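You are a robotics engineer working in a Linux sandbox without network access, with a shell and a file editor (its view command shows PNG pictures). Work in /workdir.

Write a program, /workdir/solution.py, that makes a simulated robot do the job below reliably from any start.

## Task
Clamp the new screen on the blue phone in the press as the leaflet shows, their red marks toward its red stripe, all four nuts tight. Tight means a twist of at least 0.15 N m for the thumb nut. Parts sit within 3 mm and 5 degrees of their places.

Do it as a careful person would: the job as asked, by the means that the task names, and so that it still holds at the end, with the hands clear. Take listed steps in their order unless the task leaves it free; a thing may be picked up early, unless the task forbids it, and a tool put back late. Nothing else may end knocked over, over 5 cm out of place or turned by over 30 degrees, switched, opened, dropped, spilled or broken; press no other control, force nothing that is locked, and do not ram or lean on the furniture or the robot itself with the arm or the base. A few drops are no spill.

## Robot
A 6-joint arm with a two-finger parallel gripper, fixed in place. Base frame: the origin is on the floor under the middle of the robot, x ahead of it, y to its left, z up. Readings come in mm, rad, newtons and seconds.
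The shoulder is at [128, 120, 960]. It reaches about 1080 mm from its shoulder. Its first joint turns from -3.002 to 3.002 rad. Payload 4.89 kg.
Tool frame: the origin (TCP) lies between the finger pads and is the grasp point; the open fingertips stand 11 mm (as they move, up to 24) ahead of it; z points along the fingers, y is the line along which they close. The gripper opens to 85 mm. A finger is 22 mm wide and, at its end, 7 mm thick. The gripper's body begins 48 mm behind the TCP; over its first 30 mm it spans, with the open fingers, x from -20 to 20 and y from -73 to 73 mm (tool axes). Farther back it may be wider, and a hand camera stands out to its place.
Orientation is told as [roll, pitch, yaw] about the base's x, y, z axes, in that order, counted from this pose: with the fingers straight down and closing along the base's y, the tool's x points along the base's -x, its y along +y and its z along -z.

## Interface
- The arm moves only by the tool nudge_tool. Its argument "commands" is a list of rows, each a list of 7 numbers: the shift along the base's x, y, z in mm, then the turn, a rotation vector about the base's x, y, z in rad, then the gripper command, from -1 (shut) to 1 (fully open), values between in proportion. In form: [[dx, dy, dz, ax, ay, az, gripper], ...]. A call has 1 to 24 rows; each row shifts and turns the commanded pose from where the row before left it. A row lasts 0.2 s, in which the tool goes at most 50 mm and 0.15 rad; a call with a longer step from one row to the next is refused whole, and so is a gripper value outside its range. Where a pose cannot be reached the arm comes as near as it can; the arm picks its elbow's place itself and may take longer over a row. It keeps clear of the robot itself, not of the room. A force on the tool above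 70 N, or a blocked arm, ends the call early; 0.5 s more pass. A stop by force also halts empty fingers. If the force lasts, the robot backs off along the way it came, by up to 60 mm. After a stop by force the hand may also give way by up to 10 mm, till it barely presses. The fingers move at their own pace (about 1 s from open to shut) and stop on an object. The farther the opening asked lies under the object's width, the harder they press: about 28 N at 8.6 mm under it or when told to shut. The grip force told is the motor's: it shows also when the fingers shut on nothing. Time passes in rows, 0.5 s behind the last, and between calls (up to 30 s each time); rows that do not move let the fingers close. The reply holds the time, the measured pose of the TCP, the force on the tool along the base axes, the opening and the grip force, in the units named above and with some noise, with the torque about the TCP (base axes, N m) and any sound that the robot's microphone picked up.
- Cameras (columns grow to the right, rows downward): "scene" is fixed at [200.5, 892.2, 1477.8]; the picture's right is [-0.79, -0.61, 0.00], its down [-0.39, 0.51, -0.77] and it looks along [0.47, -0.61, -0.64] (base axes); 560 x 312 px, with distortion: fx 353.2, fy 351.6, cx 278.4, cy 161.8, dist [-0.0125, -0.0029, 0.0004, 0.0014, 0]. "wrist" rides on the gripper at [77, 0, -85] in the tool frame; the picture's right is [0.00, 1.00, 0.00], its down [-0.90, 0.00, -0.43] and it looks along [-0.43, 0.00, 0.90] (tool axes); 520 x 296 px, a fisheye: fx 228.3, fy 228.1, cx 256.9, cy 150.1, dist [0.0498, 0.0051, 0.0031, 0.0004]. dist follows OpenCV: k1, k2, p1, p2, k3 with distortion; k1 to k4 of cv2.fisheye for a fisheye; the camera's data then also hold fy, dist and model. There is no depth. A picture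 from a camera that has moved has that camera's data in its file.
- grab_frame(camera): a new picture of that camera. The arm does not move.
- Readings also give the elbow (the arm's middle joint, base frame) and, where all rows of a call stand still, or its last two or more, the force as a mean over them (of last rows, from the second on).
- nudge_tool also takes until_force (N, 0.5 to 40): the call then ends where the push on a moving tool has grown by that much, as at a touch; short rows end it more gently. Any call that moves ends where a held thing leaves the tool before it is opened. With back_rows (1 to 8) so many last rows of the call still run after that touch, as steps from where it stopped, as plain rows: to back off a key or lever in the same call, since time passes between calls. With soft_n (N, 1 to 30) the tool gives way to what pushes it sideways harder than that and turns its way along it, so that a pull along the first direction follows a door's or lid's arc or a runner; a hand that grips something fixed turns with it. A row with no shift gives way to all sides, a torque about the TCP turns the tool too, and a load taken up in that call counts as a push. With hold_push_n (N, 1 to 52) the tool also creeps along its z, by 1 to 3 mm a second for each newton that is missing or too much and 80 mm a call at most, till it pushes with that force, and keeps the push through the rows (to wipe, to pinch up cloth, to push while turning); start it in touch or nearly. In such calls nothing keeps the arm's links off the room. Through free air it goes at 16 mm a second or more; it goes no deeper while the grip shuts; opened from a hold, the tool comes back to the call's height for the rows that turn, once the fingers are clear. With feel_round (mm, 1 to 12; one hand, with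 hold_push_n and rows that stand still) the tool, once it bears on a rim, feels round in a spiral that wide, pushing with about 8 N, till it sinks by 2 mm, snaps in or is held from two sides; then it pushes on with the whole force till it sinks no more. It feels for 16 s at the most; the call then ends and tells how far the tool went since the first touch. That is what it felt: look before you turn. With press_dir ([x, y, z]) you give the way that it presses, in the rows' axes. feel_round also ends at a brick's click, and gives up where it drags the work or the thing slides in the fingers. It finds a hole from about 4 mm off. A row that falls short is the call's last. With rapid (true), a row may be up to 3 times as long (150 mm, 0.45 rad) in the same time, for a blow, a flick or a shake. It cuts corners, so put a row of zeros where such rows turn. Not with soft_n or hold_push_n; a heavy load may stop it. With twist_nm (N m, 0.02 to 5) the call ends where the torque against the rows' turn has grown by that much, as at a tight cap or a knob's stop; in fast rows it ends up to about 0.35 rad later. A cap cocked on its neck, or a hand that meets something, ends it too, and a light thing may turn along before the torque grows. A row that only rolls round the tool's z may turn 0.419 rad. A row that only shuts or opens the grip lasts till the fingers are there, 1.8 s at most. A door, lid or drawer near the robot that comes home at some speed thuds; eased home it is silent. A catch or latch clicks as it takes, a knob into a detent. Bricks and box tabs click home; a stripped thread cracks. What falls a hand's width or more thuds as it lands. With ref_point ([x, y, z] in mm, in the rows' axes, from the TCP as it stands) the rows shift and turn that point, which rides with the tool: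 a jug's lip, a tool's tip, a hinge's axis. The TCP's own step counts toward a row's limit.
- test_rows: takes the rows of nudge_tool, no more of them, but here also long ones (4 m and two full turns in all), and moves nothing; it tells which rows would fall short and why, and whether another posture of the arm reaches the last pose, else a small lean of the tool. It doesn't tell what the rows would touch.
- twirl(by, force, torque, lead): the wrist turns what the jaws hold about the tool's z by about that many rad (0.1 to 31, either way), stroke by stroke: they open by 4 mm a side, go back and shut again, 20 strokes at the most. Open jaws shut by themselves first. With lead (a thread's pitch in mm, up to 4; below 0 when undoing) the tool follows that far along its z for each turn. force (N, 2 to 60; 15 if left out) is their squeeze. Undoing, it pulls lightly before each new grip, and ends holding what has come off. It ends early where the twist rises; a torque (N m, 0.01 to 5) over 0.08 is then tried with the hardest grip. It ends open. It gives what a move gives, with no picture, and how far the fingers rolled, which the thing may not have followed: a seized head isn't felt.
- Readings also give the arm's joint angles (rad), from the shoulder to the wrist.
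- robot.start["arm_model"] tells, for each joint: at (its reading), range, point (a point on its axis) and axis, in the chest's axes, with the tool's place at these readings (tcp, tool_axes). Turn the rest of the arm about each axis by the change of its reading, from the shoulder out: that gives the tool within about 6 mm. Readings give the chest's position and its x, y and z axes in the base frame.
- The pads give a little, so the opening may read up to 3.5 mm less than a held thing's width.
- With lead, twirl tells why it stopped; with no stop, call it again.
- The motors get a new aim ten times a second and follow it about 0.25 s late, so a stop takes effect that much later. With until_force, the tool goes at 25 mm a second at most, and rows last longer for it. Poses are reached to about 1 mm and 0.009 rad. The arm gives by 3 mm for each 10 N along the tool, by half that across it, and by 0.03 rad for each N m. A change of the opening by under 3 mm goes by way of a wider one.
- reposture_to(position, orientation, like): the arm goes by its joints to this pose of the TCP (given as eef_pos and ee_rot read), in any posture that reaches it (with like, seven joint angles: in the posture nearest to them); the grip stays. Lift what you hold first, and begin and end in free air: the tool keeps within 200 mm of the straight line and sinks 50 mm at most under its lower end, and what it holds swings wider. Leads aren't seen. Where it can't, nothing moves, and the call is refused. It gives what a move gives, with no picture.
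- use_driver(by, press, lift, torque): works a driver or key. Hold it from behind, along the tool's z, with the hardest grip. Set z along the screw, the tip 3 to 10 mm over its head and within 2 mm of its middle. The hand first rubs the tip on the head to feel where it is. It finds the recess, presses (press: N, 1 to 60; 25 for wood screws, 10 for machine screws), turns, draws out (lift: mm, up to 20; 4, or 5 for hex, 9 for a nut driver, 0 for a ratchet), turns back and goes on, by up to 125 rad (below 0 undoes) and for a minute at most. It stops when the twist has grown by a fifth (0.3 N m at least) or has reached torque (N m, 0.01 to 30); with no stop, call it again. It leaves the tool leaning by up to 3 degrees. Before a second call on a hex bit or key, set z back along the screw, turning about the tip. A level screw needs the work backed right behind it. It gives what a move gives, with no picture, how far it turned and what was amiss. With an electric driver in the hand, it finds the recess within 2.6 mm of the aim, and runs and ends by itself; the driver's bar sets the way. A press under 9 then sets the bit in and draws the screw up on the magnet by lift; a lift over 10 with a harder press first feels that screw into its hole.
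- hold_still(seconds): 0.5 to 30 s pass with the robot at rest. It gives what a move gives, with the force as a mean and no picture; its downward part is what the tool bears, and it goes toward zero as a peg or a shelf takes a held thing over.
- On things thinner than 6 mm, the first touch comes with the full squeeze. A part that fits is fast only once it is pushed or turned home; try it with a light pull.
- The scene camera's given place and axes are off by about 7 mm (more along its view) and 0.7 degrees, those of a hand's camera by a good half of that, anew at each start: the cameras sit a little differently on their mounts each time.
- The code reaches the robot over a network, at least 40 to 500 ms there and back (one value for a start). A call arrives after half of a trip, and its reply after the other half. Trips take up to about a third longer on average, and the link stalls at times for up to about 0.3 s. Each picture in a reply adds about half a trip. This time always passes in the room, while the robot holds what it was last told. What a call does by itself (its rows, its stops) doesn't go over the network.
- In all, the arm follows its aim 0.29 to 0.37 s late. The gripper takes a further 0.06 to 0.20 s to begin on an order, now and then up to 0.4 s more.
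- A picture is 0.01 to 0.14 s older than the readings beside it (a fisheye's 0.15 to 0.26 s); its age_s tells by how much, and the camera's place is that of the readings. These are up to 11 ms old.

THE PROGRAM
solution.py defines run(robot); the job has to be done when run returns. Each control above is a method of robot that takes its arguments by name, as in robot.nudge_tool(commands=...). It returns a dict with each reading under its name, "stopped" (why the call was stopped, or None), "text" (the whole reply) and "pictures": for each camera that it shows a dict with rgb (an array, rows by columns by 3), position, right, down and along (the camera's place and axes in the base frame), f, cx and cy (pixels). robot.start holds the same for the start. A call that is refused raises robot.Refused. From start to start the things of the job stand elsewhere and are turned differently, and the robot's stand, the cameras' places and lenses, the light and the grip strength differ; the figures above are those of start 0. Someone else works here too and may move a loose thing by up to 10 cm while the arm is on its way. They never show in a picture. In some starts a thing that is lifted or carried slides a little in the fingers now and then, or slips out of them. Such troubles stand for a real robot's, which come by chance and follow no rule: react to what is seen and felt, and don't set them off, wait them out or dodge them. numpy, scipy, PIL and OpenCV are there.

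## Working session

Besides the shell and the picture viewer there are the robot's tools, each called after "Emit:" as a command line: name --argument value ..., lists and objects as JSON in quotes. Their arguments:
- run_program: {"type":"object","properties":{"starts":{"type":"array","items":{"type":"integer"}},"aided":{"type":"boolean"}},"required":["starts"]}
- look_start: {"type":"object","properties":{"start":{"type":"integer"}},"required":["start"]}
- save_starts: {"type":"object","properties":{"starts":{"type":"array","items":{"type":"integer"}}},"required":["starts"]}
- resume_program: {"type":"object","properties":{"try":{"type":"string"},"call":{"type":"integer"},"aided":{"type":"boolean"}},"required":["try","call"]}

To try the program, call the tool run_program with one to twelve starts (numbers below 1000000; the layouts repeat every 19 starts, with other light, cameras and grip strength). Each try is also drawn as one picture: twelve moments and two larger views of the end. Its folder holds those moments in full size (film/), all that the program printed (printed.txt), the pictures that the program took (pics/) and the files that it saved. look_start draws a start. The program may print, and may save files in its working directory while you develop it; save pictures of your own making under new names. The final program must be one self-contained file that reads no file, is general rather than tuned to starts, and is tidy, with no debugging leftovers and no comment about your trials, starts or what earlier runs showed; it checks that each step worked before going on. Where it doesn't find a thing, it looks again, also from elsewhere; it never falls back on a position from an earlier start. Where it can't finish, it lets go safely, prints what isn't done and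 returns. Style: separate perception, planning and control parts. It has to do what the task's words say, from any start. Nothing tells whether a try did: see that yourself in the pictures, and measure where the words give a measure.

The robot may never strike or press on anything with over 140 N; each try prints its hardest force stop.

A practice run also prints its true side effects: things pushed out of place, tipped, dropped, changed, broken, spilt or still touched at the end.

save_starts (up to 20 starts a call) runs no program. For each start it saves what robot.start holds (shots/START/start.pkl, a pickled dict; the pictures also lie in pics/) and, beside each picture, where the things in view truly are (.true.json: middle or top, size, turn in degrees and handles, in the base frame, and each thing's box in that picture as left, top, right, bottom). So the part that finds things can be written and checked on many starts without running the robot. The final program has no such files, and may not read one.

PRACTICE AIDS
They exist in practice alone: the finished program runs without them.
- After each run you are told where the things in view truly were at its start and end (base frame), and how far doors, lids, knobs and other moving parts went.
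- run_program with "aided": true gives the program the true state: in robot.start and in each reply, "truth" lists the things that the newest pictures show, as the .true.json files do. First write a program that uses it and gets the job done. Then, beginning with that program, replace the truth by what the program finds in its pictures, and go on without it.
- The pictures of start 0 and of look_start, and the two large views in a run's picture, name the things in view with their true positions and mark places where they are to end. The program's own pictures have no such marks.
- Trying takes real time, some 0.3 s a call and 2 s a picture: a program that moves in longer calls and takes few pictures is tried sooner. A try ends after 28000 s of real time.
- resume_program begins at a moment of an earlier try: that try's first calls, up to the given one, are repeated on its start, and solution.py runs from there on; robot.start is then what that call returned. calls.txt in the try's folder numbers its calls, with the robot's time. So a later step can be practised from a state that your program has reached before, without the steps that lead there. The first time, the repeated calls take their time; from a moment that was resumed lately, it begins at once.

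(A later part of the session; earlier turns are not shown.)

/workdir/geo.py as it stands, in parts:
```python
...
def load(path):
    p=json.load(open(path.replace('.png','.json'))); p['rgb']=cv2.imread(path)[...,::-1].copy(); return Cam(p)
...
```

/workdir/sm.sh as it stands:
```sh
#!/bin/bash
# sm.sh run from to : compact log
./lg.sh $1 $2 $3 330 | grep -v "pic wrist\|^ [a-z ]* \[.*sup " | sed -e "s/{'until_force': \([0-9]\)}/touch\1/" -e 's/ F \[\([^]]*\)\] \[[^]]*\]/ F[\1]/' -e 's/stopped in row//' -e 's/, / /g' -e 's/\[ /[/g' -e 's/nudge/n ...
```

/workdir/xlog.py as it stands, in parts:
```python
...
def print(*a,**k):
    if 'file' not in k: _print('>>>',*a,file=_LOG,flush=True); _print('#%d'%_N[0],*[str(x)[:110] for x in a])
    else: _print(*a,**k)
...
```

Emit:
run_program --starts '[61,62,63,64,65,66,67,68,69,70,71,72]'

```text
start 61: the program ran to its end; ended at 1544 s after 580 calls; force stops 0; side effects: none; picture: runs/017_start61/film.png
truly, at the start (base frame, mm): blue phone middle [676.0, 399.0, 756.0], turned -91.0 degrees; new screen middle [678.0, 491.0, 753.0], turned -91.0 degrees; yellow rubber pad middle [830.0, 396.0, 754.0], turned -91.0 degrees; pressure plate middle [831.0, 488.0, 756.0], turned -91.0 degrees; clamp bar middle [863.0, 118.0, 744.0], turned -117.0 degrees; clamp bar middle [924.0, -2.0, 744.0], turned -25.0 degrees; corner stop middle [716.0, 15.0, 749.0], turned -15.0 degrees; nylon washer middle [783.0, 161.0, 754.0], turned -96.0 degrees; corner stop middle [642.0, 254.0, 749.0], turned -137.0 degrees; nylon washer middle [778.0, 115.0, 754.0], turned -96.0 degrees; corner stop middle [648.0, 32.0, 749.0], turned -96.0 degrees; nylon washer middle [773.0, 70.0, 754.0], turned -96.0 degrees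; corner stop middle [633.0, 138.0, 749.0], turned -155.0 degrees; nylon washer middle [768.0, 24.0, 754.0], turned -96.0 degrees; thumb nut middle [701.0, 143.0, 748.0], turned 164.0 degrees; thumb nut middle [710.0, 87.0, 748.0], turned -3.0 degrees
truly, at the end (base frame, mm): blue phone middle [768.0, 255.0, 755.0], turned -90.0 degrees; new screen middle [768.0, 255.0, 761.0], turned -90.0 degrees; yellow rubber pad middle [768.0, 254.0, 764.0], turned -90.0 degrees; pressure plate middle [768.0, 254.0, 771.0], turned -90.0 degrees; clamp bar middle [798.0, 254.0, 779.0], turned 90.0 degrees; clamp bar middle [738.0, 255.0, 779.0], turned -90.0 degrees; corner stop middle [701.0, 224.0, 761.0], turned -1.0 degrees; corner stop middle [701.0, 286.0, 761.0], turned -90.0 degrees; corner stop middle [835.0, 285.0, 761.0], turned -179.0 degrees; corner stop middle [835.0, 224.0, 762.0], turned 91.0 degrees; thumb nut middle [738.0, 207.0, 796.0], turned 155.0 degrees; thumb nut middle [798.0, 303.0, 796.0], turned -66.0 degrees; thumb nut middle [738.0, 303.0, 796.0], turned -112.0 degrees; thumb nut middle [798.0, 207.0, 796.0], turned 156.0 degrees; press parts mat middle [754.0, 444.0, 746.0], turned -91.0 degrees; washer mat middle [776.0, 92.0, 746.0], turned -96.0 degrees
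#580 The screen is clamped and all four nuts are tight.

start 62: the program ran to its end; ended at 1614 s after 704 calls; force stops 0; side effects: none; picture: runs/017_start62/film.png
truly, at the start (base frame, mm): blue phone middle [579.0, 562.0, 756.0], turned -90.0 degrees; new screen middle [579.0, 654.0, 753.0], turned -90.0 degrees; yellow rubber pad middle [733.0, 564.0, 754.0], turned -90.0 degrees; pressure plate middle [733.0, 656.0, 756.0], turned -90.0 degrees; clamp bar middle [737.0, 284.0, 744.0], turned -84.0 degrees; clamp bar middle [782.0, 285.0, 744.0], turned -91.0 degrees; corner stop middle [873.0, 192.0, 749.0], turned 2.0 degrees; nylon washer middle [678.0, 327.0, 754.0], turned -93.0 degrees; corner stop middle [516.0, 194.0, 749.0], turned 172.0 degrees; nylon washer middle [676.0, 281.0, 754.0], turned -93.0 degrees; corner stop middle [544.0, 478.0, 749.0], turned -163.0 degrees; nylon washer middle [673.0, 235.0, 754.0], turned -93.0 degrees; corner stop middle [534.0, 312.0, 749.0], turned -15.0 degrees; nylon washer middle [671.0, 189.0, 754.0], turned -93.0 degrees; thumb nut middle [608.0, 322.0, 748.0], turned -109.0 degrees; thumb nut middle [552.0, 389.0, 748.0], turned 175.0 degrees
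truly, at the end (base frame, mm): blue phone middle [668.0, 456.0, 755.0], turned -90.0 degrees; new screen middle [668.0, 456.0, 761.0], turned -90.0 degrees; pressure plate middle [668.0, 455.0, 771.0], turned -90.0 degrees; clamp bar middle [697.0, 455.0, 779.0], turned -90.0 degrees; clamp bar middle [638.0, 456.0, 779.0], turned 90.0 degrees; corner stop middle [601.0, 486.0, 761.0], turned -90.0 degrees; corner stop middle [735.0, 424.0, 761.0], turned 89.0 degrees; corner stop middle [735.0, 486.0, 761.0], turned 179.0 degrees; corner stop middle [602.0, 424.0, 761.0], turned -2.0 degrees; thumb nut middle [698.0, 407.0, 796.0], turned -123.0 degrees; thumb nut middle [638.0, 503.0, 795.0], turned 125.0 degrees; thumb nut middle [698.0, 503.0, 795.0], turned 162.0 degrees; thumb nut middle [638.0, 407.0, 796.0], turned -115.0 degrees; press parts mat middle [656.0, 609.0, 746.0], turned -90.0 degrees; screen press leaflet middle [882.0, 455.0, 885.0], turned -90.0 degrees; washer mat middle [675.0, 258.0, 746.0], turned -93.0 degrees
#704 The screen is clamped and all four nuts are tight.

start 63: the program ran to its end; ended at 1583 s after 687 calls; force stops 0; side effects: none; picture: runs/017_start63/film.png
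truly, at the start (base frame, mm): blue phone middle [685.0, 544.0, 756.0], turned -90.0 degrees; new screen middle [685.0, 636.0, 753.0], turned -90.0 degrees; yellow rubber pad middle [839.0, 544.0, 754.0], turned -90.0 degrees; pressure plate middle [839.0, 636.0, 756.0], turned -90.0 degrees; clamp bar middle [838.0, 204.0, 744.0], turned -91.0 degrees; clamp bar middle [882.0, 235.0, 744.0], turned -91.0 degrees; corner stop middle [624.0, 293.0, 749.0], turned 92.0 degrees; nylon washer middle [762.0, 292.0, 754.0], turned -87.0 degrees; corner stop middle [612.0, 199.0, 749.0], turned -84.0 degrees; nylon washer middle [765.0, 246.0, 754.0], turned -87.0 degrees; corner stop middle [624.0, 355.0, 749.0], turned 0.0 degrees; nylon washer middle [767.0, 200.0, 754.0], turned -87.0 degrees; corner stop middle [694.0, 156.0, 749.0], turned -176.0 degrees; nylon washer middle [770.0, 154.0, 754.0], turned -87.0 degrees; thumb nut middle [593.0, 463.0, 748.0], turned -170.0 degrees; thumb nut middle [875.0, 325.0, 748.0], turned -127.0 degrees
truly, at the end (base frame, mm): blue phone middle [769.0, 405.0, 755.0], turned -90.0 degrees; yellow rubber pad middle [768.0, 405.0, 764.0], turned -89.0 degrees; pressure plate middle [769.0, 406.0, 771.0], turned -90.0 degrees; clamp bar middle [798.0, 406.0, 779.0], turned 90.0 degrees; clamp bar middle [738.0, 404.0, 779.0], turned 90.0 degrees; corner stop middle [835.0, 374.0, 761.0], turned 90.0 degrees; corner stop middle [702.0, 436.0, 761.0], turned -88.0 degrees; corner stop middle [702.0, 374.0, 761.0], turned -2.0 degrees; corner stop middle [835.0, 436.0, 762.0], turned 180.0 degrees; thumb nut middle [798.0, 453.0, 796.0], turned 175.0 degrees; thumb nut middle [738.0, 453.0, 796.0], turned -114.0 degrees;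 thumb nut middle [738.0, 357.0, 796.0], turned -4.0 degrees; thumb nut middle [798.0, 357.0, 796.0], turned 69.0 degrees; press parts mat middle [762.0, 590.0, 746.0], turned -90.0 degrees; washer mat middle [766.0, 223.0, 746.0], turned -87.0 degrees; screen press leaflet middle [982.0, 405.0, 885.0], turned -90.0 degrees
#687 The screen is clamped and all four nuts are tight.

start 64: the program ran to its end; ended at 1638 s after 691 calls; force stops 0; side effects: none; picture: runs/017_start64/film.png
truly, at the start (base frame, mm): blue phone middle [574.0, 419.0, 756.0], turned -84.0 degrees; new screen middle [565.0, 511.0, 753.0], turned -84.0 degrees; yellow rubber pad middle [728.0, 434.0, 754.0], turned -84.0 degrees; pressure plate middle [719.0, 526.0, 756.0], turned -84.0 degrees; clamp bar middle [726.0, 88.0, 744.0], turned -86.0 degrees; clamp bar middle [782.0, 135.0, 744.0], turned -91.0 degrees; corner stop middle [815.0, 38.0, 749.0], turned 133.0 degrees; nylon washer middle [673.0, 196.0, 754.0], turned -90.0 degrees; corner stop middle [725.0, 211.0, 749.0], turned -34.0 degrees; nylon washer middle [673.0, 150.0, 754.0], turned -90.0 degrees; corner stop middle [534.0, 66.0, 749.0], turned 20.0 degrees; nylon washer middle [673.0, 104.0, 754.0], turned -90.0 degrees; corner stop middle [576.0, 115.0, 749.0], turned -87.0 degrees; nylon washer middle [673.0, 58.0, 754.0], turned -90.0 degrees; thumb nut middle [626.0, 177.0, 748.0], turned -91.0 degrees; thumb nut middle [583.0, 71.0, 748.0], turned 86.0 degrees
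truly, at the end (base frame, mm): blue phone middle [668.0, 305.0, 755.0], turned -90.0 degrees; new screen middle [669.0, 305.0, 761.0], turned -90.0 degrees; yellow rubber pad middle [669.0, 305.0, 764.0], turned -90.0 degrees; pressure plate middle [669.0, 306.0, 771.0], turned -90.0 degrees; clamp bar middle [638.0, 305.0, 779.0], turned 91.0 degrees; clamp bar middle [697.0, 305.0, 779.0], turned -90.0 degrees; corner stop middle [735.0, 274.0, 761.0], turned 89.0 degrees; corner stop middle [601.0, 336.0, 761.0], turned -90.0 degrees; corner stop middle [601.0, 274.0, 761.0], turned -1.0 degrees; corner stop middle [735.0, 336.0, 762.0], turned 180.0 degrees; thumb nut middle [698.0, 257.0, 796.0], turned -119.0 degrees; thumb nut middle [638.0, 257.0, 796.0], turned 67.0 degrees; thumb nut middle [638.0, 353.0, 796.0], turned -50.0 degrees; thumb nut middle [698.0, 353.0, 796.0], turned -124.0 degrees; press parts mat middle [646.0, 473.0, 746.0], turned -84.0 degrees; washer mat middle [673.0, 127.0, 746.0], turned -90.0 degrees
#691 The screen is clamped and all four nuts are tight.

start 65: the program ran to its end; ended at 2327 s after 963 calls; force stops 0; side effects: none; picture: runs/017_start65/film.png
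truly, at the start (base frame, mm): blue phone middle [735.0, 444.0, 756.0], turned -90.0 degrees; new screen middle [735.0, 536.0, 753.0], turned -90.0 degrees; yellow rubber pad middle [889.0, 444.0, 754.0], turned -90.0 degrees; pressure plate middle [889.0, 536.0, 756.0], turned -90.0 degrees; clamp bar middle [887.0, 136.0, 744.0], turned -96.0 degrees; clamp bar middle [932.0, 156.0, 744.0], turned -88.0 degrees; corner stop middle [729.0, 219.0, 749.0], turned 98.0 degrees; nylon washer middle [827.0, 216.0, 754.0], turned -100.0 degrees; corner stop middle [681.0, 30.0, 749.0], turned -164.0 degrees; nylon washer middle [818.0, 171.0, 754.0], turned -100.0 degrees; corner stop middle [680.0, 230.0, 749.0], turned 63.0 degrees; nylon washer middle [810.0, 126.0, 754.0], turned -100.0 degrees; corner stop middle [712.0, 105.0, 749.0], turned -47.0 degrees; nylon washer middle [802.0, 80.0, 754.0], turned -100.0 degrees; thumb nut middle [931.0, 358.0, 748.0], turned -165.0 degrees; thumb nut middle [681.0, 328.0, 748.0], turned -59.0 degrees
truly, at the end (base frame, mm): blue phone middle [818.0, 306.0, 755.0], turned -90.0 degrees; yellow rubber pad middle [819.0, 305.0, 764.0], turned -90.0 degrees; pressure plate middle [817.0, 305.0, 771.0], turned -90.0 degrees; clamp bar middle [848.0, 306.0, 779.0], turned 90.0 degrees; clamp bar middle [788.0, 305.0, 779.0], turned -90.0 degrees; corner stop middle [751.0, 275.0, 762.0], turned 2.0 degrees; corner stop middle [885.0, 336.0, 761.0], turned 180.0 degrees; corner stop middle [885.0, 274.0, 761.0], turned 90.0 degrees; corner stop middle [751.0, 336.0, 761.0], turned -91.0 degrees; thumb nut middle [788.0, 257.0, 796.0], turned -65.0 degrees; thumb nut middle [848.0, 257.0, 796.0], turned -104.0 degrees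; thumb nut middle [788.0, 353.0, 796.0], turned -174.0 degrees; thumb nut middle [848.0, 353.0, 796.0], turned 172.0 degrees; press parts mat middle [812.0, 490.0, 746.0], turned -90.0 degrees; washer mat middle [816.0, 148.0, 746.0], turned -99.0 degrees; screen press leaflet middle [1032.0, 305.0, 885.0], turned -90.0 degrees
#190 Looking again: the blue phone isn't in the fingers
#254 Looking again: a fallen blue phone has been set down
#675 Looking again: the thumb nut isn't in the fingers
#768 Looking again: the thumb nut isn't in the fingers
#963 The screen is clamped and all four nuts are tight.

start 66: the program ran to its end; ended at 1601 s after 901 calls; force stops 0; side effects: none; picture: runs/017_start66/film.png
truly, at the start (base frame, mm): blue phone middle [659.0, 542.0, 756.0], turned -97.0 degrees; new screen middle [670.0, 634.0, 753.0], turned -97.0 degrees; yellow rubber pad middle [812.0, 524.0, 754.0], turned -97.0 degrees; pressure plate middle [823.0, 615.0, 756.0], turned -97.0 degrees; clamp bar middle [834.0, 257.0, 744.0], turned -86.0 degrees; clamp bar middle [882.0, 244.0, 744.0], turned -89.0 degrees; corner stop middle [693.0, 258.0, 749.0], turned 5.0 degrees; nylon washer middle [759.0, 272.0, 754.0], turned -83.0 degrees; corner stop middle [597.0, 198.0, 749.0], turned -69.0 degrees; nylon washer middle [765.0, 226.0, 754.0], turned -83.0 degrees; corner stop middle [854.0, 141.0, 749.0], turned 165.0 degrees; nylon washer middle [770.0, 181.0, 754.0], turned -83.0 degrees; corner stop middle [633.0, 252.0, 749.0], turned -149.0 degrees; nylon washer middle [775.0, 135.0, 754.0], turned -83.0 degrees; thumb nut middle [679.0, 120.0, 748.0], turned -116.0 degrees; thumb nut middle [677.0, 319.0, 748.0], turned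 63.0 degrees
truly, at the end (base frame, mm): blue phone middle [768.0, 405.0, 756.0], turned -91.0 degrees; yellow rubber pad middle [768.0, 406.0, 765.0], turned -90.0 degrees; pressure plate middle [812.0, 575.0, 753.0], turned -96.0 degrees; clamp bar middle [834.0, 257.0, 744.0], turned -86.0 degrees; clamp bar middle [882.0, 244.0, 744.0], turned -89.0 degrees; corner stop middle [701.0, 375.0, 761.0], turned 1.0 degrees; nylon washer middle [759.0, 272.0, 754.0], turned -83.0 degrees; corner stop middle [702.0, 436.0, 762.0], turned -87.0 degrees; nylon washer middle [765.0, 226.0, 754.0], turned -83.0 degrees; corner stop middle [835.0, 374.0, 761.0], turned 90.0 degrees; nylon washer middle [770.0, 181.0, 754.0], turned -83.0 degrees; corner stop middle [835.0, 436.0, 762.0], turned 179.0 degrees; nylon washer middle [775.0, 135.0, 754.0], turned -83.0 degrees; thumb nut middle [679.0, 120.0, 748.0], turned -116.0 degrees; thumb nut middle [677.0, 319.0, 748.0], turned 63.0 degrees; thumb nut middle [704.0, 172.0, 748.0], turned -64.0 degrees
#344 Looking again: the pressure plate isn't in the fingers
#381 Looking again: out of reach, approached as far as the arm can
#418 Looking again: out of reach, approached as far as the arm can
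#455 Looking again: out of reach, approached as far as the arm can
#492 Looking again: out of reach, approached as far as the arm can
#529 Looking again: out of reach, approached as far as the arm can
#566 Looking again: out of reach, approached as far as the arm can
#603 Looking again: out of reach, approached as far as the arm can
#640 Looking again: out of reach, approached as far as the arm can
#677 Looking again: out of reach, approached as far as the arm can
#714 Looking again: out of reach, approached as far as the arm can
#751 Looking again: out of reach, approached as far as the arm can
#788 Looking again: out of reach, approached as far as the arm can
#825 Looking again: out of reach, approached as far as the arm can
#862 Looking again: out of reach, approached as far as the arm can
#899 Looking again: out of reach, approached as far as the arm can
#899 Stopped: a pressure plate couldn't be mounted
#901 Not done: mounting a pressure plate, mounting a clamp bar, mounting a clamp bar, mounting a washer, mounting a

start 67: the program ran to its end; ended at 2424 s after 1027 calls; force stops 0; side effects: none; picture: runs/017_start67/film.png
truly, at the start (base frame, mm): blue phone middle [611.0, 451.0, 756.0], turned -91.0 degrees; new screen middle [612.0, 543.0, 753.0], turned -91.0 degrees; yellow rubber pad middle [765.0, 449.0, 754.0], turned -91.0 degrees; pressure plate middle [766.0, 541.0, 756.0], turned -91.0 degrees; clamp bar middle [779.0, 83.0, 744.0], turned -81.0 degrees; clamp bar middle [833.0, 128.0, 744.0], turned -83.0 degrees; corner stop middle [646.0, 179.0, 749.0], turned 155.0 degrees; nylon washer middle [709.0, 201.0, 754.0], turned -84.0 degrees; corner stop middle [579.0, 91.0, 749.0], turned -110.0 degrees; nylon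 washer middle [714.0, 155.0, 754.0], turned -84.0 degrees; corner stop middle [652.0, 49.0, 749.0], turned -94.0 degrees; nylon washer middle [719.0, 109.0, 754.0], turned -84.0 degrees; corner stop middle [776.0, 226.0, 749.0], turned 20.0 degrees; nylon washer middle [724.0, 63.0, 754.0], turned -84.0 degrees; thumb nut middle [582.0, 329.0, 748.0], turned -30.0 degrees; thumb nut middle [641.0, 102.0, 748.0], turned 37.0 degrees
truly, at the end (base frame, mm): blue phone middle [719.0, 306.0, 755.0], turned -90.0 degrees; new screen middle [718.0, 305.0, 761.0], turned -90.0 degrees; yellow rubber pad middle [718.0, 305.0, 764.0], turned -91.0 degrees; pressure plate middle [718.0, 305.0, 771.0], turned -91.0 degrees; clamp bar middle [688.0, 304.0, 779.0], turned -90.0 degrees; clamp bar middle [748.0, 304.0, 779.0], turned 90.0 degrees; corner stop middle [785.0, 336.0, 761.0], turned -179.0 degrees; corner stop middle [651.0, 274.0, 761.0], turned 0.0 degrees; corner stop middle [652.0, 336.0, 761.0], turned -87.0 degrees; corner stop middle [785.0, 274.0, 761.0], turned 90.0 degrees; thumb nut middle [748.0, 257.0, 796.0], turned -62.0 degrees; thumb nut middle [688.0, 257.0, 796.0], turned 5.0 degrees; thumb nut middle [748.0, 353.0, 796.0], turned -83.0 degrees; thumb nut middle [688.0, 353.0, 796.0], turned 97.0 degrees; press parts mat middle [688.0, 496.0, 746.0], turned -91.0 degrees; washer mat middle [716.0, 132.0, 746.0], turned -84.0 degrees
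#176 Looking again: the blue phone isn't in the fingers
#242 Looking again: a fallen blue phone has been set down
#380 Looking again: the pressure plate isn't in the fingers
#500 Looking again: the clamp bar doesn't show in its seat
#569 Looking again: a fallen clamp bar has been set down
#622 Looking again: the clamp bar isn't where it was
#1027 The screen is clamped and all four nuts are tight.

start 68: the program ran to its end; ended at 1800 s after 746 calls; force stops 0; side effects: none; picture: runs/017_start68/film.png
truly, at the start (base frame, mm): blue phone middle [658.0, 454.0, 756.0], turned -89.0 degrees; new screen middle [656.0, 546.0, 753.0], turned -89.0 degrees; yellow rubber pad middle [812.0, 457.0, 754.0], turned -89.0 degrees; pressure plate middle [810.0, 549.0, 756.0], turned -89.0 degrees; clamp bar middle [827.0, 79.0, 744.0], turned -98.0 degrees; clamp bar middle [880.0, 125.0, 744.0], turned -94.0 degrees; corner stop middle [646.0, 257.0, 749.0], turned 28.0 degrees; nylon washer middle [767.0, 185.0, 754.0], turned -88.0 degrees; corner stop middle [687.0, 84.0, 749.0], turned -171.0 degrees; nylon washer middle [768.0, 139.0, 754.0], turned -88.0 degrees; corner stop middle [676.0, 139.0, 749.0], turned -120.0 degrees; nylon washer middle [769.0, 93.0, 754.0], turned -88.0 degrees; corner stop middle [620.0, 105.0, 749.0], turned 143.0 degrees; nylon washer middle [771.0, 47.0, 754.0], turned -88.0 degrees; thumb nut middle [829.0, 192.0, 748.0], turned -103.0 degrees; thumb nut middle [626.0, 347.0, 748.0], turned -121.0 degrees
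truly, at the end (base frame, mm): blue phone middle [768.0, 305.0, 755.0], turned -90.0 degrees; new screen middle [768.0, 304.0, 761.0], turned -90.0 degrees; yellow rubber pad middle [767.0, 304.0, 764.0], turned -90.0 degrees; pressure plate middle [768.0, 306.0, 771.0], turned -90.0 degrees; clamp bar middle [738.0, 306.0, 779.0], turned 90.0 degrees; clamp bar middle [798.0, 305.0, 779.0], turned 90.0 degrees; corner stop middle [701.0, 274.0, 761.0], turned 0.0 degrees; corner stop middle [835.0, 336.0, 762.0], turned 179.0 degrees; corner stop middle [701.0, 336.0, 761.0], turned -89.0 degrees; corner stop middle [835.0, 274.0, 761.0], turned 90.0 degrees; thumb nut middle [738.0, 257.0, 796.0], turned -130.0 degrees; thumb nut middle [798.0, 257.0, 796.0], turned -175.0 degrees; thumb nut middle [738.0, 353.0, 796.0], turned -49.0 degrees; thumb nut middle [798.0, 353.0, 796.0], turned -58.0 degrees; press parts mat middle [734.0, 501.0, 746.0], turned -89.0 degrees; washer mat middle [769.0, 116.0, 746.0], turned -88.0 degrees
#308 Looking again: the clamp bar isn't in the fingers
#509 Looking again: the thumb nut isn't in the fingers
#746 The screen is clamped and all four nuts are tight.

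start 69: the program ran to its end; ended at 1586 s after 665 calls; force stops 0; side effects: none; picture: runs/017_start69/film.png
truly, at the start (base frame, mm): blue phone middle [625.0, 436.0, 756.0], turned -88.0 degrees; new screen middle [622.0, 528.0, 753.0], turned -88.0 degrees; yellow rubber pad middle [779.0, 440.0, 754.0], turned -88.0 degrees; pressure plate middle [776.0, 532.0, 756.0], turned -88.0 degrees; clamp bar middle [777.0, 128.0, 744.0], turned -90.0 degrees; clamp bar middle [876.0, 40.0, 744.0], turned 173.0 degrees; corner stop middle [627.0, 164.0, 749.0], turned -70.0 degrees; nylon washer middle [714.0, 197.0, 754.0], turned -90.0 degrees; corner stop middle [560.0, 301.0, 749.0], turned 86.0 degrees; nylon washer middle [714.0, 151.0, 754.0], turned -90.0 degrees; corner stop middle [589.0, 230.0, 749.0], turned 20.0 degrees; nylon washer middle [715.0, 105.0, 754.0], turned -90.0 degrees; corner stop middle [560.0, 137.0, 749.0], turned 121.0 degrees; nylon washer middle [715.0, 59.0, 754.0], turned -90.0 degrees; thumb nut middle [654.0, 81.0, 748.0], turned -60.0 degrees; thumb nut middle [833.0, 341.0, 748.0], turned -59.0 degrees
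truly, at the end (base frame, mm): blue phone middle [718.0, 305.0, 755.0], turned -90.0 degrees; yellow rubber pad middle [718.0, 305.0, 764.0], turned -90.0 degrees; pressure plate middle [719.0, 306.0, 771.0], turned -90.0 degrees; clamp bar middle [688.0, 305.0, 779.0], turned -90.0 degrees; clamp bar middle [748.0, 306.0, 779.0], turned 90.0 degrees; corner stop middle [651.0, 336.0, 762.0], turned -89.0 degrees; corner stop middle [785.0, 275.0, 761.0], turned 87.0 degrees; corner stop middle [651.0, 274.0, 761.0], turned 0.0 degrees; corner stop middle [785.0, 336.0, 762.0], turned 180.0 degrees; thumb nut middle [688.0, 257.0, 796.0], turned -89.0 degrees; thumb nut middle [688.0, 353.0, 796.0], turned -79.0 degrees; thumb nut middle [748.0, 257.0, 796.0], turned -106.0 degrees; thumb nut middle [748.0, 353.0, 796.0], turned 154.0 degrees; press parts mat middle [701.0, 484.0, 746.0], turned -88.0 degrees; washer mat middle [714.0, 128.0, 746.0], turned -90.0 degrees; screen press leaflet middle [932.0, 305.0, 885.0], turned -90.0 degrees
#665 The screen is clamped and all four nuts are tight.

start 70: the program ran to its end; ended at 2117 s after 770 calls; force stops 0; side effects: none; picture: runs/017_start70/film.png
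truly, at the start (base frame, mm): blue phone middle [662.0, 428.0, 756.0], turned -86.0 degrees; new screen middle [656.0, 520.0, 753.0], turned -86.0 degrees; yellow rubber pad middle [816.0, 438.0, 754.0], turned -86.0 degrees; pressure plate middle [809.0, 530.0, 756.0], turned -86.0 degrees; clamp bar middle [828.0, 152.0, 744.0], turned -87.0 degrees; clamp bar middle [884.0, 151.0, 744.0], turned -88.0 degrees; corner stop middle [696.0, 197.0, 749.0], turned -103.0 degrees; nylon washer middle [776.0, 203.0, 754.0], turned -89.0 degrees; corner stop middle [713.0, 114.0, 749.0], turned -90.0 degrees; nylon washer middle [777.0, 157.0, 754.0], turned -89.0 degrees; corner stop middle [649.0, 271.0, 749.0], turned -22.0 degrees; nylon washer middle [778.0, 111.0, 754.0], turned -89.0 degrees; corner stop middle [653.0, 97.0, 749.0], turned 12.0 degrees; nylon washer middle [778.0, 65.0, 754.0], turned -89.0 degrees; thumb nut middle [612.0, 197.0, 748.0], turned -107.0 degrees; thumb nut middle [944.0, 57.0, 748.0], turned 168.0 degrees
truly, at the end (base frame, mm): blue phone middle [767.0, 306.0, 755.0], turned -90.0 degrees; yellow rubber pad middle [768.0, 305.0, 764.0], turned -91.0 degrees; pressure plate middle [769.0, 306.0, 771.0], turned -90.0 degrees; clamp bar middle [799.0, 305.0, 779.0], turned -90.0 degrees; clamp bar middle [739.0, 305.0, 779.0], turned -90.0 degrees; corner stop middle [835.0, 336.0, 762.0], turned 179.0 degrees; corner stop middle [701.0, 336.0, 762.0], turned -89.0 degrees; corner stop middle [701.0, 275.0, 761.0], turned 3.0 degrees; corner stop middle [835.0, 274.0, 763.0], turned 92.0 degrees; thumb nut middle [798.0, 353.0, 795.0], turned -168.0 degrees; thumb nut middle [738.0, 353.0, 795.0], turned 71.0 degrees; thumb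 nut middle [738.0, 257.0, 796.0], turned -68.0 degrees; thumb nut middle [798.0, 257.0, 796.0], turned 44.0 degrees; press parts mat middle [736.0, 479.0, 746.0], turned -86.0 degrees; washer mat middle [777.0, 134.0, 746.0], turned -89.0 degrees; screen press leaflet middle [982.0, 305.0, 885.0], turned -90.0 degrees
#245 Looking again: the pressure plate isn't in the fingers
#573 Looking again: the thumb nut isn't in the fingers
#770 The screen is clamped and all four nuts are tight.

start 71: the program ran to its end; ended at 1971 s after 766 calls; force stops 0; side effects: none; picture: runs/017_start71/film.png
truly, at the start (base frame, mm): blue phone middle [713.0, 452.0, 756.0], turned -96.0 degrees; new screen middle [722.0, 544.0, 753.0], turned -96.0 degrees; yellow rubber pad middle [866.0, 436.0, 754.0], turned -96.0 degrees; pressure plate middle [876.0, 528.0, 756.0], turned -96.0 degrees; clamp bar middle [884.0, 156.0, 744.0], turned -90.0 degrees; clamp bar middle [934.0, 181.0, 744.0], turned -92.0 degrees; corner stop middle [737.0, 221.0, 749.0], turned -22.0 degrees; nylon washer middle [828.0, 180.0, 754.0], turned -88.0 degrees; corner stop middle [691.0, 152.0, 749.0], turned -109.0 degrees; nylon washer middle [829.0, 134.0, 754.0], turned -88.0 degrees; corner stop middle [930.0, 294.0, 749.0], turned 147.0 degrees; nylon washer middle [831.0, 88.0, 754.0], turned -88.0 degrees; corner stop middle [665.0, 293.0, 749.0], turned 147.0 degrees; nylon washer middle [832.0, 42.0, 754.0], turned -88.0 degrees; thumb nut middle [925.0, 14.0, 748.0], turned -150.0 degrees; thumb nut middle [668.0, 237.0, 748.0], turned 101.0 degrees
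truly, at the end (base frame, mm): blue phone middle [818.0, 304.0, 755.0], turned -90.0 degrees; new screen middle [818.0, 305.0, 761.0], turned -90.0 degrees; yellow rubber pad middle [817.0, 304.0, 764.0], turned -90.0 degrees; pressure plate middle [818.0, 304.0, 771.0], turned -90.0 degrees; clamp bar middle [848.0, 304.0, 779.0], turned -90.0 degrees; clamp bar middle [789.0, 305.0, 779.0], turned 90.0 degrees; corner stop middle [751.0, 336.0, 761.0], turned -90.0 degrees; corner stop middle [751.0, 274.0, 761.0], turned 0.0 degrees; corner stop middle [885.0, 336.0, 761.0], turned -179.0 degrees; corner stop middle [884.0, 274.0, 762.0], turned 92.0 degrees; thumb nut middle [848.0, 353.0, 796.0], turned -168.0 degrees; thumb nut middle [788.0, 353.0, 796.0], turned 55.0 degrees; thumb nut middle [788.0, 257.0, 796.0], turned -124.0 degrees; thumb nut middle [848.0, 257.0, 796.0], turned 115.0 degrees; press parts mat middle [794.0, 490.0, 746.0], turned -96.0 degrees; washer mat middle [830.0, 111.0, 746.0], turned -88.0 degrees
#93 Looking again: the corner stop isn't in the fingers
#310 Looking again: the pressure plate doesn't show in its seat
#766 The screen is clamped and all four nuts are tight.

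start 72: the program ran to its end; ended at 1809 s after 758 calls; force stops 0; side effects: none; picture: runs/017_start72/film.png
truly, at the start (base frame, mm): blue phone middle [554.0, 557.0, 756.0], turned -92.0 degrees; new screen middle [557.0, 649.0, 753.0], turned -92.0 degrees; yellow rubber pad middle [708.0, 553.0, 754.0], turned -92.0 degrees; pressure plate middle [711.0, 645.0, 756.0], turned -92.0 degrees; clamp bar middle [738.0, 231.0, 744.0], turned -94.0 degrees; clamp bar middle [782.0, 235.0, 744.0], turned -91.0 degrees; corner stop middle [520.0, 247.0, 749.0], turned -118.0 degrees; nylon washer middle [677.0, 286.0, 754.0], turned -93.0 degrees; corner stop middle [614.0, 308.0, 749.0], turned 17.0 degrees; nylon washer middle [675.0, 240.0, 754.0], turned -93.0 degrees; corner stop middle [843.0, 142.0, 749.0], turned 162.0 degrees; nylon washer middle [672.0, 195.0, 754.0], turned -93.0 degrees; corner stop middle [519.0, 362.0, 749.0], turned 163.0 degrees; nylon washer middle [670.0, 149.0, 754.0], turned -93.0 degrees; thumb nut middle [767.0, 114.0, 748.0], turned 64.0 degrees; thumb nut middle [553.0, 184.0, 748.0], turned -32.0 degrees
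truly, at the end (base frame, mm): blue phone middle [668.0, 406.0, 755.0], turned -90.0 degrees; yellow rubber pad middle [668.0, 406.0, 764.0], turned -90.0 degrees; pressure plate middle [668.0, 406.0, 771.0], turned -90.0 degrees; clamp bar middle [638.0, 405.0, 779.0], turned 90.0 degrees; clamp bar middle [698.0, 405.0, 779.0], turned 90.0 degrees; corner stop middle [601.0, 375.0, 761.0], turned 2.0 degrees; corner stop middle [601.0, 436.0, 762.0], turned -89.0 degrees; corner stop middle [735.0, 374.0, 761.0], turned 89.0 degrees; corner stop middle [735.0, 436.0, 762.0], turned 179.0 degrees; thumb nut middle [638.0, 453.0, 796.0], turned 62.0 degrees; thumb nut middle [638.0, 357.0, 796.0], turned -55.0 degrees; thumb nut middle [698.0, 357.0, 796.0], turned -96.0 degrees; thumb nut middle [698.0, 453.0, 796.0], turned 68.0 degrees; press parts mat middle [632.0, 601.0, 746.0], turned -92.0 degrees; washer mat middle [674.0, 217.0, 746.0], turned -93.0 degrees; screen press leaflet middle [882.0, 405.0, 885.0], turned -90.0 degrees
#96 Looking again: the corner stop isn't in the fingers
#758 The screen is clamped and all four nuts are tight.
```

```bash
cd /workdir && rm -rf src_017 && cp -r src src_017 && cat lg.sh && ./sm.sh 017_start66 336 420 200
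```

```text
#!/bin/bash
# lg.sh run from to : log lines between call numbers
awk -v a=$2 -v b=$3 '/^   #/{n=substr($1,2)+0} n>=a&&n<=b' runs/$1/log.txt | sed -e 's/; the commanded.*//' -e "s/'hold_push_n': \([0-9]*\), 'feel_round': \([0-9]*\), 'press_dir': \[0, 0, -1\]/feel \1 \2/" -e "s/: the force on the tool changed by as much as was asked/ FORCE/" -e "s/{'stops so far[^}]*}//" -e 's/array//g' -e 's/  */ /g' | cut -c1-${4:-210}
 #336 n1 t 505.4 [816.6 617.7 781.4] [0.11 -24.87 -6.82] F[-0.03 -0.06 0.41] gap 66.5 0.0 
 #337 n1 t 506.3 [815.6 616.9 782.4] [0.11 -24.87 -6.82] F[0.6 0.2 -0.5] gap 66.5 0.1 
 #338 n1 t 507.1 [815.5 616.8 781.5] [-0.29 -25.21 -7.22] F[0.0 -0.3 1.5] gap 66.5 0.1 
 #339 n1 t 508.0 [814.9 616.1 781.9] [0.11 -25.04 -6.76] F[-0.7 0.5 0.2] gap 66.5 0.1 
 #340 n4 touch4 t 509.5 [813.6 617.5 772.9] [0. -24.98 -6.88] F[0.3 -0.1 0.1] gap 66.5 0.1 
 #341 n1 t 510.8 [813.7 617.2 773.2] [0. -24.98 -6.88] F[0.15 -0.75 0.53] gap 58.2 37.3 
 #342 n3 {'until_force': 20} t 512.1 [814.7 616.7 787.2] [-0.11 -24.98 -6.88] F[0.1 0.2 -2.3] gap 58.2 37.7 
 #343 n11 t 514.6 [783.1 491.5 833.2] [0.11 -25.32 -2.81] F[0.1 -0.7 1.4] gap 44.4 0.0 STOP  9: the held thing left the tool
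 #344 n1 t 515.9 [782.2 492.9 832.5] [0.11 -25.21 -2.69] F[0.25 -0.12 -0.06] gap 66.3 0.1 
>>> Looking again: the pressure plate isn't in the fingers
 #345 n1 t 516.7 [782.2 492.9 837.1] [0.11 -25.1 -2.69] F[-1.0 0.1 0.8] gap 66.3 0.1 
 #346 n5 t 518.5 [658.8 449.2 942.1] [0.11 -0.11 -0.17] F[-0.4 -1.1 1.1] gap 66.3 0.1 
 #347 n1 t 519.8 [658.7 449.3 942.0] [0.11 0.11 -0.17] F[0.0 0.13 -0.02] gap 85.4 0.0 
 #348 n5 t 521.5 [668.6 635.4 942.3] [-0.06 0 -0.23] F[-1.1 -0.6 -0.1] gap 85.4 0.0 
 #351 n3 t 524.1 [742.9 545.7 942.7] [0.23 0.17 -0.17] F[0.4 0.1 -0.6] gap 85.4 0.0 
 #354 n4 t 526.9 [780.0 406.1 940.5] [0.23 0.11 -0.17] F[0.7 -0.2 0.5] gap 85.4 0.0 
 #357 n4 t 529.6 [658.7 449.3 942.5] [0. -0.11 -0.17] F[0.7 0.6 0.1] gap 85.4 0.1 
 #360 n5 t 532.6 [660.3 262.3 939.8] [-0.17 0 0.29] F[-0.8 -0.3 0.2] gap 85.4 0.1 
 #363 n4 t 535.5 [786.0 259.2 946.1] [0. 0.06 -0.11] F[0.4 0.0 -0.2] gap 85.4 0.2 
 #366 n4 t 538.4 [831.7 104.0 941.6] [0.11 0.06 -0.11] F[0.3 -0.4 -0.1] gap 85.4 0.0 
 #369 n5 t 541.7 [665.1 95.0 942.5] [0. -0.11 0.4 ] F[0.3 0.5 -0.8] gap 85.4 0.1 
 #372 n8 t 545.3 [793.5 356.4 860.3] [24.69 0.29 -0.29] F[-0.7 -0.2 0.0] gap 85.4 0.1 
 #375 n4 t 548.1 [794.8 405.7 869.1] [0.11 0.11 -0.29] F[-0.8 0.7 0.5] gap 85.4 0.0 
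 #378 n4 t 551.0 [772.6 442.3 861.0] [-24.98 -0.11 0.11] F[-0.9 -0.1 -1.2] gap 85.4 0.0 
FALLEN 110 pressure plate [812.71 576.87 749.17] rpy [-8.93 0.33 174.25] sup 1.00 | pressure plate [925. 766.98 807.62] rpy [67.33 -26.05 43.37] sup 0.65 | pressure plate [676.32 652.16 790.9 ] rpy [6
 #381 n17 t 583.4 [773.7 454.7 858.7] [-21.31 -0.23 -12.89] F[0.6 -0.6 1.0] gap 85.4 0.1 {'out of reach approached as far as the arm can': 'row 3 (row 3: joint 3 at its end (1 is at the shoulder); sho
>>> Looking again: out of reach approached as far as the arm can
 #382 n1 t 584.4 [772.1 455.8 863.5] [-21.2 -0.29 -12.83] F[-0.2 0.8 -0.8] gap 85.4 0.0 
 #383 n12 t 588.1 [656.5 445.0 942.1] [0.29 0.4 -68.98] F[0.1 0.3 -0.7] gap 85.4 0.1 
 #384 n1 t 588.9 [656.6 444.9 941.7] [0.17 0.4 -68.87] F[-0.25 -0.02 -0.14] gap 85.4 0.2 
 #385 n5 t 591.6 [668.9 635.4 943.0] [0. 0.23 -68.98] F[-0.1 -0.3 -0.2] gap 85.4 0.1 
 #388 n3 t 595.0 [740.5 551.2 940.3] [0.11 0.23 -68.98] F[-0.6 -0.2 -0.3] gap 85.4 0.0 
 #391 n4 t 598.5 [781.0 404.4 943.9] [0.23 -0.17 -68.93] F[0.1 -0.6 0.1] gap 85.4 0.0 
 #394 n4 t 601.3 [659.0 442.2 944.0] [-0.17 0.11 -68.47] F[0.2 0.7 -0.1] gap 85.4 0.0 
 #397 n5 t 604.2 [659.0 262.5 943.1] [0.29 0.23 -68.93] F[0.0 0.7 -0.3] gap 85.4 0.2 
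 #400 n4 t 607.0 [786.8 255.3 941.2] [0. 0.11 -68.87] F[0.5 0.7 0.3] gap 85.4 0.1 
 #403 n4 t 609.7 [828.4 105.3 940.5] [0.11 0.17 -68.87] F[0.3 0.4 0.3] gap 85.4 0.1 
 #406 n5 t 612.6 [665.4 95.1 940.8] [0.17 -0.23 -68.93] F[-0.5 0.2 1.1] gap 85.4 0.0 
 #409 n14 t 617.5 [798.1 355.8 861.4] [24.81 0 0. ] F[0.6 0.1 0.0] gap 85.4 0.1 
 #412 n4 t 621.1 [792.7 404.3 872.3] [0.17 -0.23 0.17] F[-0.6 0.2 -0.3] gap 85.4 0.2 
 #415 n4 t 624.8 [770.7 442.5 860.8] [-24.92 0 0.11] F[0.0 -0.2 -0.2] gap 85.4 0.0 
FALLEN 110 pressure plate [812.71 576.92 748.82] rpy [-9.28 0.25 174.3 ] sup 0.99
 #418 n17 t 657.5 [771.2 459.8 856.2] [-19.31 -0.17 -18.39] F[0.9 0.1 -0.2] gap 85.4 0.1 {'out of reach approached as far as the arm can': 'row 4 (row 4: joint 3 at its end (1 is at the shoulder); sho
>>> Looking again: out of reach approached as far as the arm can
 #419 n1 t 658.5 [770.3 460.4 860.8] [-19.19 -0.29 -18.28] F[1.3 0.1 -0.3] gap 85.4 0.2 
 #420 n16 t 662.9 [658.4 445.8 943.2] [0. 0.11 68.81] F[0.4 -1.0 0.9] gap 85.4 0.1 
```

```bash
cd /workdir && for s in 65 67 68 70 71 72; do echo "== $s"; grep -n -B4 ">>> Looking" runs/017_start$s/log.txt | grep -v "pic wrist\|^--" | sed -e 's/ F \[\([^]]*\)\] \[[^]]*\]/ F[\1]/' -e 's/, / /g' | cut -c1-210 | grep "STOP\|>>>\|VERIFY\|TRACK\|INSERT"; done
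```

```text
== 65
207-   #189 nudge9  t 303.0 [799.4 335.4 831.0] [-0.29 -0.29 -0.11] F[0.2 -0.6 -0.4] gap 44.6 0.1 STOP stopped in row 9: the held thing left the tool; the commanded pose is now the measured one 
209:>>> Looking again: the blue phone isn't in the fingers
279-   #251 nudge13 {'until_force': 3} t 454.2 [724.3 443.2 772.0] [0.11 0.29 0.11] F[-0.2 0.5 0.1] gap 58.0 22.0 STOP stopped in row 13: the force on the tool changed by as much as was asked; the commanded pos
283:>>> Looking again: a fallen blue phone has been set down
761:>>> Looking again: the thumb nut isn't in the fingers
865-INSERT False thumb nut miss [142.99 101.14 -33.16] [-0.39  0.28 -0.32]
869:>>> Looking again: the thumb nut isn't in the fingers
== 67
193-   #175 nudge10  t 274.0 [654.4 391.0 824.0] [-0.11 -0.11 -0.4 ] F[0.9 -0.9 -1.4] gap 44.4 0.0 STOP stopped in row 6: the held thing left the tool; the commanded pose is now the measured one 
195:>>> Looking again: the blue phone isn't in the fingers
267-   #239 nudge13 {'until_force': 3} t 419.9 [568.8 450.6 769.9] [-0.17  4.93 -0.4 ] F[-0.4 -0.2 -0.9] gap 58.0 22.6 STOP stopped in row 13: the force on the tool changed by as much as was asked; the commande
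271:>>> Looking again: a fallen blue phone has been set down
430:>>> Looking again: the pressure plate isn't in the fingers
568-VERIFY FAILED clamp bar [748.95 304.7  774.82] rpy [ 0.    0.   90.06] sup 0.00 seen 0.00
569:>>> Looking again: the clamp bar doesn't show in its seat
644-   #566 nudge13 {'until_force': 3} t 1061.1 [776.7 156.0 765.8] [  0.17 -10.89  90.07] F[-0.4 -0.7 -0.2] gap 20.0 23.3 STOP stopped in row 10: the force on the tool changed by as much as was asked; the comm
648:>>> Looking again: a fallen clamp bar has been set down
708-TRACK FAILED clamp bar [777.2  158.75 739.82] rpy [  0.     0.   -89.94] sup 0.88 seen 1.00
709:>>> Looking again: the clamp bar isn't where it was
== 68
347:>>> Looking again: the clamp bar isn't in the fingers
584:>>> Looking again: the thumb nut isn't in the fingers
== 70
274-   #244 nudge12  t 466.0 [808.0 530.4 789.3] [ 0.   -6.99  3.61] F[0.7 -0.2 0.3] gap 44.5 0.1 STOP stopped in row 1: the held thing left the tool; the commanded pose is now the measured one 
276:>>> Looking again: the pressure plate isn't in the fingers
657:>>> Looking again: the thumb nut isn't in the fingers
== 71
100:>>> Looking again: the corner stop isn't in the fingers
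351-VERIFY pressure plate [822.1  303.21 766.77] rpy [ 0.    0.   -0.12] sup 0.87 seen 1.00 moved [ 3.48 -0.66  0.  ] -0.1
352:>>> Looking again: the pressure plate doesn't show in its seat
== 72
103:>>> Looking again: the corner stop isn't in the fingers
```

```bash
cd /workdir && grep "#381\|#418" runs/017_start66/log.txt | cut -c150-900; grep -n "arm_model" -r t*.py | head -3; python3 - <<'EOF'
import pickle,numpy as np
np.set_printoptions(suppress=True,precision=2)
s=pickle.load(open('shots/9/start.pkl','rb'))
for k,v in s['arm_model'].items(): print(k,np.array(v).tolist())
print(s['joint angles'],s['chest position'])
EOF
./sm.sh 017_start67 484 503 190; ./sm.sh 017_start67 540 570 190;  ./sm.sh 017_start67 615 625 190
```

```text
as far as the arm can': 'row 3 (row 3: joint 3 at its end (1 is at the shoulder); short by 4.0 mm and 0.052 rad)'}
s far as the arm can': 'row 4 (row 4: joint 3 at its end (1 is at the shoulder); short by 5.0 mm and 0.052 rad)'}
t13.py:3:st=pickle.load(open('shots/0/start.pkl','rb')); r=Reach(st); print(vars(r)); print(np.array(st['arm_model']['point'])); print(st['arm_model']['range'])
t7.py:4:print(vars(R)); print(st['arm_model'])
at [0.76882, -0.1857, 0.0, 2.06054, 1.87483, 1.5708, 0.76794]
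range [[-2.96706, 2.96706], [-1.65806, 1.95477], [0.0, 0.0], [0.03491, 2.86234], [-1.15192, 4.76475], [-2.96706, 2.96706], [-3.05433, 3.05433]]
point [[60.0, 0.0, 0.0], [-36.0, 99.2, 0.0], [-36.0, 99.2, 0.0], [-1.3, -49.5, 417.7], [267.5, 210.5, 300.3], [179.2, 301.8, 300.3], [251.1, 371.3, 200.3]]
axis [[0.0, 0.0, 1.0], [-0.6953, 0.7187, 0.0], [0.0, 0.0, 0.0], [-0.6953, 0.7187, 0.0], [0.6953, -0.7187, 0.0], [-0.7187, -0.6953, -0.0001], [0.0001, 0.0, -1.0]]
slides [False, False, False, False, False, False, False]
tcp [251.1, 371.3, 58.3]
tool_axes [[-1.0, -0.0009, -0.0001], [-0.0009, 1.0, 0.0], [0.0001, 0.0, -1.0]]
[0.77, -0.185, 0.0, 2.061, 1.874, 1.571, 0.768] [0.0, -0.0, 960.0]
 #484 n3 {'until_force': 20} t 877.1 [830.7 127.1 783.1] [6.88 0.11 -83.59] F[0.2 0.2 -0.4] gap 20.5 22.5 
 #485 n11 t 880.5 [750.2 304.1 839.7] [-0.11 0 -90.01] F[0.9 -0.5 -1.3] gap 20.5 22.7 
 #486 n1 t 881.5 [750.4 304.1 834.1] [-0.11 0 -90.01] F[-0.6 -0.1 -0.4] gap 20.5 22.9 
INHAND clamp bar [-0.55 0 -25.84] rpy [0 -0.73 -179.82] sup 0.89 seen 0.71 d [-0.55 0 -0.27] [0. 0.73 0.18]
SETTLE [748.95 304.47 822.67] [0. -0.73 -90.12]
 #489 n2 t 884.1 [748.0 304.0 823.1] [0.11 -0.8 -90.01] F[0.0 0.1 -1.1] gap 20.5 22.4 
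 #490 n1 t 885.0 [749.2 303.4 823.0] [0.11 -0.8 -90.01] F[-0.8 -0.4 -1.1] gap 20.5 22.8 
 #491 n1 t 886.0 [748.8 304.8 822.8] [-0.4 -0.63 -90.53] F[-0.3 1.0 0.1] gap 20.5 22.9 
 #492 n1 t 887.0 [749.8 304.4 823.3] [0.17 -0.92 -89.9 ] F[-0.4 -0.1 -1.1] gap 20.5 22.7 
 #493 n1 t 887.9 [748.8 304.7 823.0] [0.17 -0.92 -89.9 ] F[-0.4 0.2 -1.2] gap 20.5 22.7 
 #494 n13 touch4 t 889.3 [749.3 305.6 819.4] [0.06 -0.92 -89.9 ] F[0.0 -1.0 -0.4] gap 20.5 22.5 STOP  4 FORCE
 #495 n4 {feel 10 3} t 907.7 [746.8 303.9 800.0] [2.01 -0.69 -88.01] F[1.51 -0.16 6.24] gap 20.5 23.0 {'the tool went since the first touch': [-1.7 -1.3 -2.2]}
INSERT True clamp bar miss [-0.52 1.26 -0.65] [-2. -0.04 2.14]
 #496 n1 t 910.0 [747.3 304.1 800.2] [2.01 -0.69 -88.24] F[-0.04 -0.12 0.4] gap 28.3 0.1 
 #497 n4 t 911.5 [742.0 305.8 813.4] [1.32 -0.8 -87.09] F[4.2 -0.4 -2.0] gap 29.0 2.0 
 #498 n2 t 912.7 [741.4 307.4 840.1] [1.09 -0.69 -86.8 ] F[0.3 -0.1 0.5] gap 28.4 0.0 
VERIFY FAILED clamp bar [748.95 304.7 774.82] rpy [0. 0 90.06] sup 0.00 seen 0.00
>>> Looking again: the clamp bar doesn't show in its seat
 #501 n1 t 915.1 [741.5 307.3 845.1] [1.09 -0.69 -86.92] F[-0.7 -0.4 0.7] gap 28.4 0.2 
 #502 n13 t 918.7 [608.0 344.8 943.1] [0. -0.52 -0.11] F[0.7 -0.3 0.0] gap 28.4 0.1 
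 #503 n1 t 920.5 [607.9 344.9 943.1] [0. -0.4 -0.17] F[-0.01 -0.02 -0.23] gap 85.4 0.1 
 #540 n17 t 999.6 [773.2 264.0 872.6] [25.27 0 0. ] F[0.5 -0.1 0.0] gap 85.4 0.2 
 #543 n8 t 1003.6 [773.6 341.1 872.5] [-24.92 -0.11 -0.11] F[-0.7 -1.2 -0.8] gap 85.4 0.0 
 #546 n17 t 1009.4 [747.9 326.1 881.1] [0.17 0 90.01] F[0.3 0.2 -0.2] gap 85.4 0.1 
FALLEN 15 clamp bar [747.34 304.85 785.59] rpy [5.37 10.79 -87.83] sup 0.81
STOCK press [718.95 304.67 751.82] [0. 0 0.06] leaflet [859.95 304.82 739.82] [0. 0 0.06]
PLAN ('clamp bar [747.34 304.85 785.59] rpy [5.37 10.79 -87.83] sup 0.81 seen 1.00' 'grasp' ([-2.82 0  19.25]) ([5.28 0  -88.84]) 'w' 20 'cost 2' 'seat' None)
 #549 n24 t 1029.0 [746.1 307.8 852.6] [4.81 -0.29 -68.98] F[1.0 0.0 1.0] gap 27.8 0.0 
 #550 n3 t 1030.4 [745.6 304.7 849.4] [5.39 -0.11 -88.92] F[0.3 -0.4 -0.3] gap 27.8 0.1 
TRACK clamp bar [747.1 304.57 785.59] rpy [5.37 10.79 -87.88] sup 0.83 seen 0.90 moved [-0.24 -0.28 0 ] -0.1
 #553 n1 t 1032.8 [745.8 304.8 832.7] [5.39 -0.11 -88.81] F[-0.1 1.0 0.4] gap 27.8 0.1 
 #554 n4 touch6 t 1034.4 [746.1 305.4 811.1] [5.39 -0.11 -88.81] F[-0.1 -0.8 -0.6] gap 27.8 0.1 
SETTLE [745.33 303.69 811.95] [5.28 0 -88.89]
 #555 n1 t 1035.3 [746.1 305.4 811.4] [5.39 -0.11 -88.81] F[0.05 -0.15 -0.19] gap 27.8 0.0 
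 #556 n1 t 1036.5 [745.4 303.6 811.3] [5.39 -0.11 -88.81] F[0.9 -0.2 -0.5] gap 27.8 0.1 
 #557 n1 t 1037.4 [745.3 303.7 811.2] [5.39 -0.11 -88.81] F[-0.7 0.4 0.0] gap 27.8 0.0 
 #558 n1 t 1038.4 [745.5 303.8 812.2] [4.87 0.11 -89.27] F[-0.6 -0.3 -0.1] gap 27.8 0.1 
 #559 n1 t 1039.3 [745.4 304.0 812.2] [5.39 -0.11 -88.81] F[0.0 0.0 0.2] gap 27.8 0.0 
 #560 n4 touch4 t 1040.9 [745.4 303.9 805.5] [5.39 -0.11 -88.81] F[0.9 0.2 -0.3] gap 27.8 0.1 
 #561 n1 t 1042.3 [745.6 303.8 805.7] [5.39 -0.11 -88.81] F[0.2 -0.28 0.21] gap 20.3 23.0 
 #562 n3 {'until_force': 20} t 1043.6 [744.6 304.2 819.8] [5.39 -0.11 -88.81] F[0.1 0.1 -0.2] gap 20.0 22.5 
ASIDE (([778.61 155.02 759.94]) ([0. -11. 90.]) 'left 0')
 #563 n1 t 1051.1 [743.8 304.5 837.7] [5.39 -0.11 -88.81] F[-0.8 0.1 -0.1] gap 20.0 23.1 
 #564 n24 t 1056.7 [770.0 181.3 788.4] [1.09 -9.4 59.19] F[0.1 0.2 -0.4] gap 20.0 22.4 
 #565 n5 t 1058.4 [776.2 156.1 779.9] [0.23 -11. 90.18] F[-0.9 0.1 -0.8] gap 20.0 22.8 
 #566 n13 touch3 t 1061.1 [776.7 156.0 765.8] [0.17 -10.89 90.07] F[-0.4 -0.7 -0.2] gap 20.0 23.3 STOP  10 FORCE
 #567 n1 t 1062.3 [776.7 156.0 765.8] [0.17 -10.89 90.07] F[0.2 0.06 0.22] gap 28.3 0.1 
 #568 n4 t 1063.9 [776.5 156.3 785.8] [0.11 -10.89 90.07] F[-1.1 0.1 0.9] gap 28.3 0.1 
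 #569 n2 t 1065.0 [777.5 157.2 811.0] [0.11 -10.89 90.07] F[0.4 0.0 0.3] gap 28.3 0.1 
>>> Looking again: a fallen clamp bar has been set down
 #570 n1 t 1066.2 [776.8 156.3 817.0] [0.11 -10.89 90.18] F[0.2 -0.2 -0.2] gap 28.3 0.1 
 #616 n17 t 1166.2 [777.3 182.7 835.4] [-0.23 -0.17 90.13] F[0.4 0.1 0.5] gap 85.3 0.1 
FALLEN 15 clamp bar [777.2 158.75 739.82] rpy [0. 0 -89.94] sup 0.88r
STOCK press [718.95 304.67 751.82] [0. 0 0.06] leaflet [859.95 304.82 739.82] [0. 0 0.06]
PLAN ('clamp bar [777.2 158.75 739.82] rpy [0. 0 -89.94] sup 0.88 seen 1.00' 'grasp' ([0.  0  24.02]) ([0.  0  -89.94]) 'w' 20 'cost 0' 'seat' ([30. 0 23.]))
 #619 n24 t 1185.0 [776.7 162.1 813.4] [-0.29 -0.11 -69.73] F[0.6 -0.4 0.2] gap 28.3 0.1 
 #620 n3 t 1186.4 [776.3 158.9 811.3] [-0.29 -0.11 -90.07] F[0.7 0.1 0.6] gap 28.3 0.0 
TRACK FAILED clamp bar [777.2 158.75 739.82] rpy [0. 0 -89.94] sup 0.88 seen 1.00
>>> Looking again: the clamp bar isn't where it was
 #623 n1 t 1188.8 [777.0 158.6 815.9] [-0.29 -0.11 -89.9 ] F[0.0 -0.4 -0.9] gap 28.3 0.1 
 #624 n24 t 1194.7 [608.9 344.3 942.7] [-0.52 -0.23 68.58] F[0.4 0.4 -0.9] gap 28.3 0.0 
 #625 n1 t 1196.5 [608.7 344.2 942.7] [-0.4 -0.23 68.58] F[0.07 0.09 -0.09] gap 84.7 0.1 
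```

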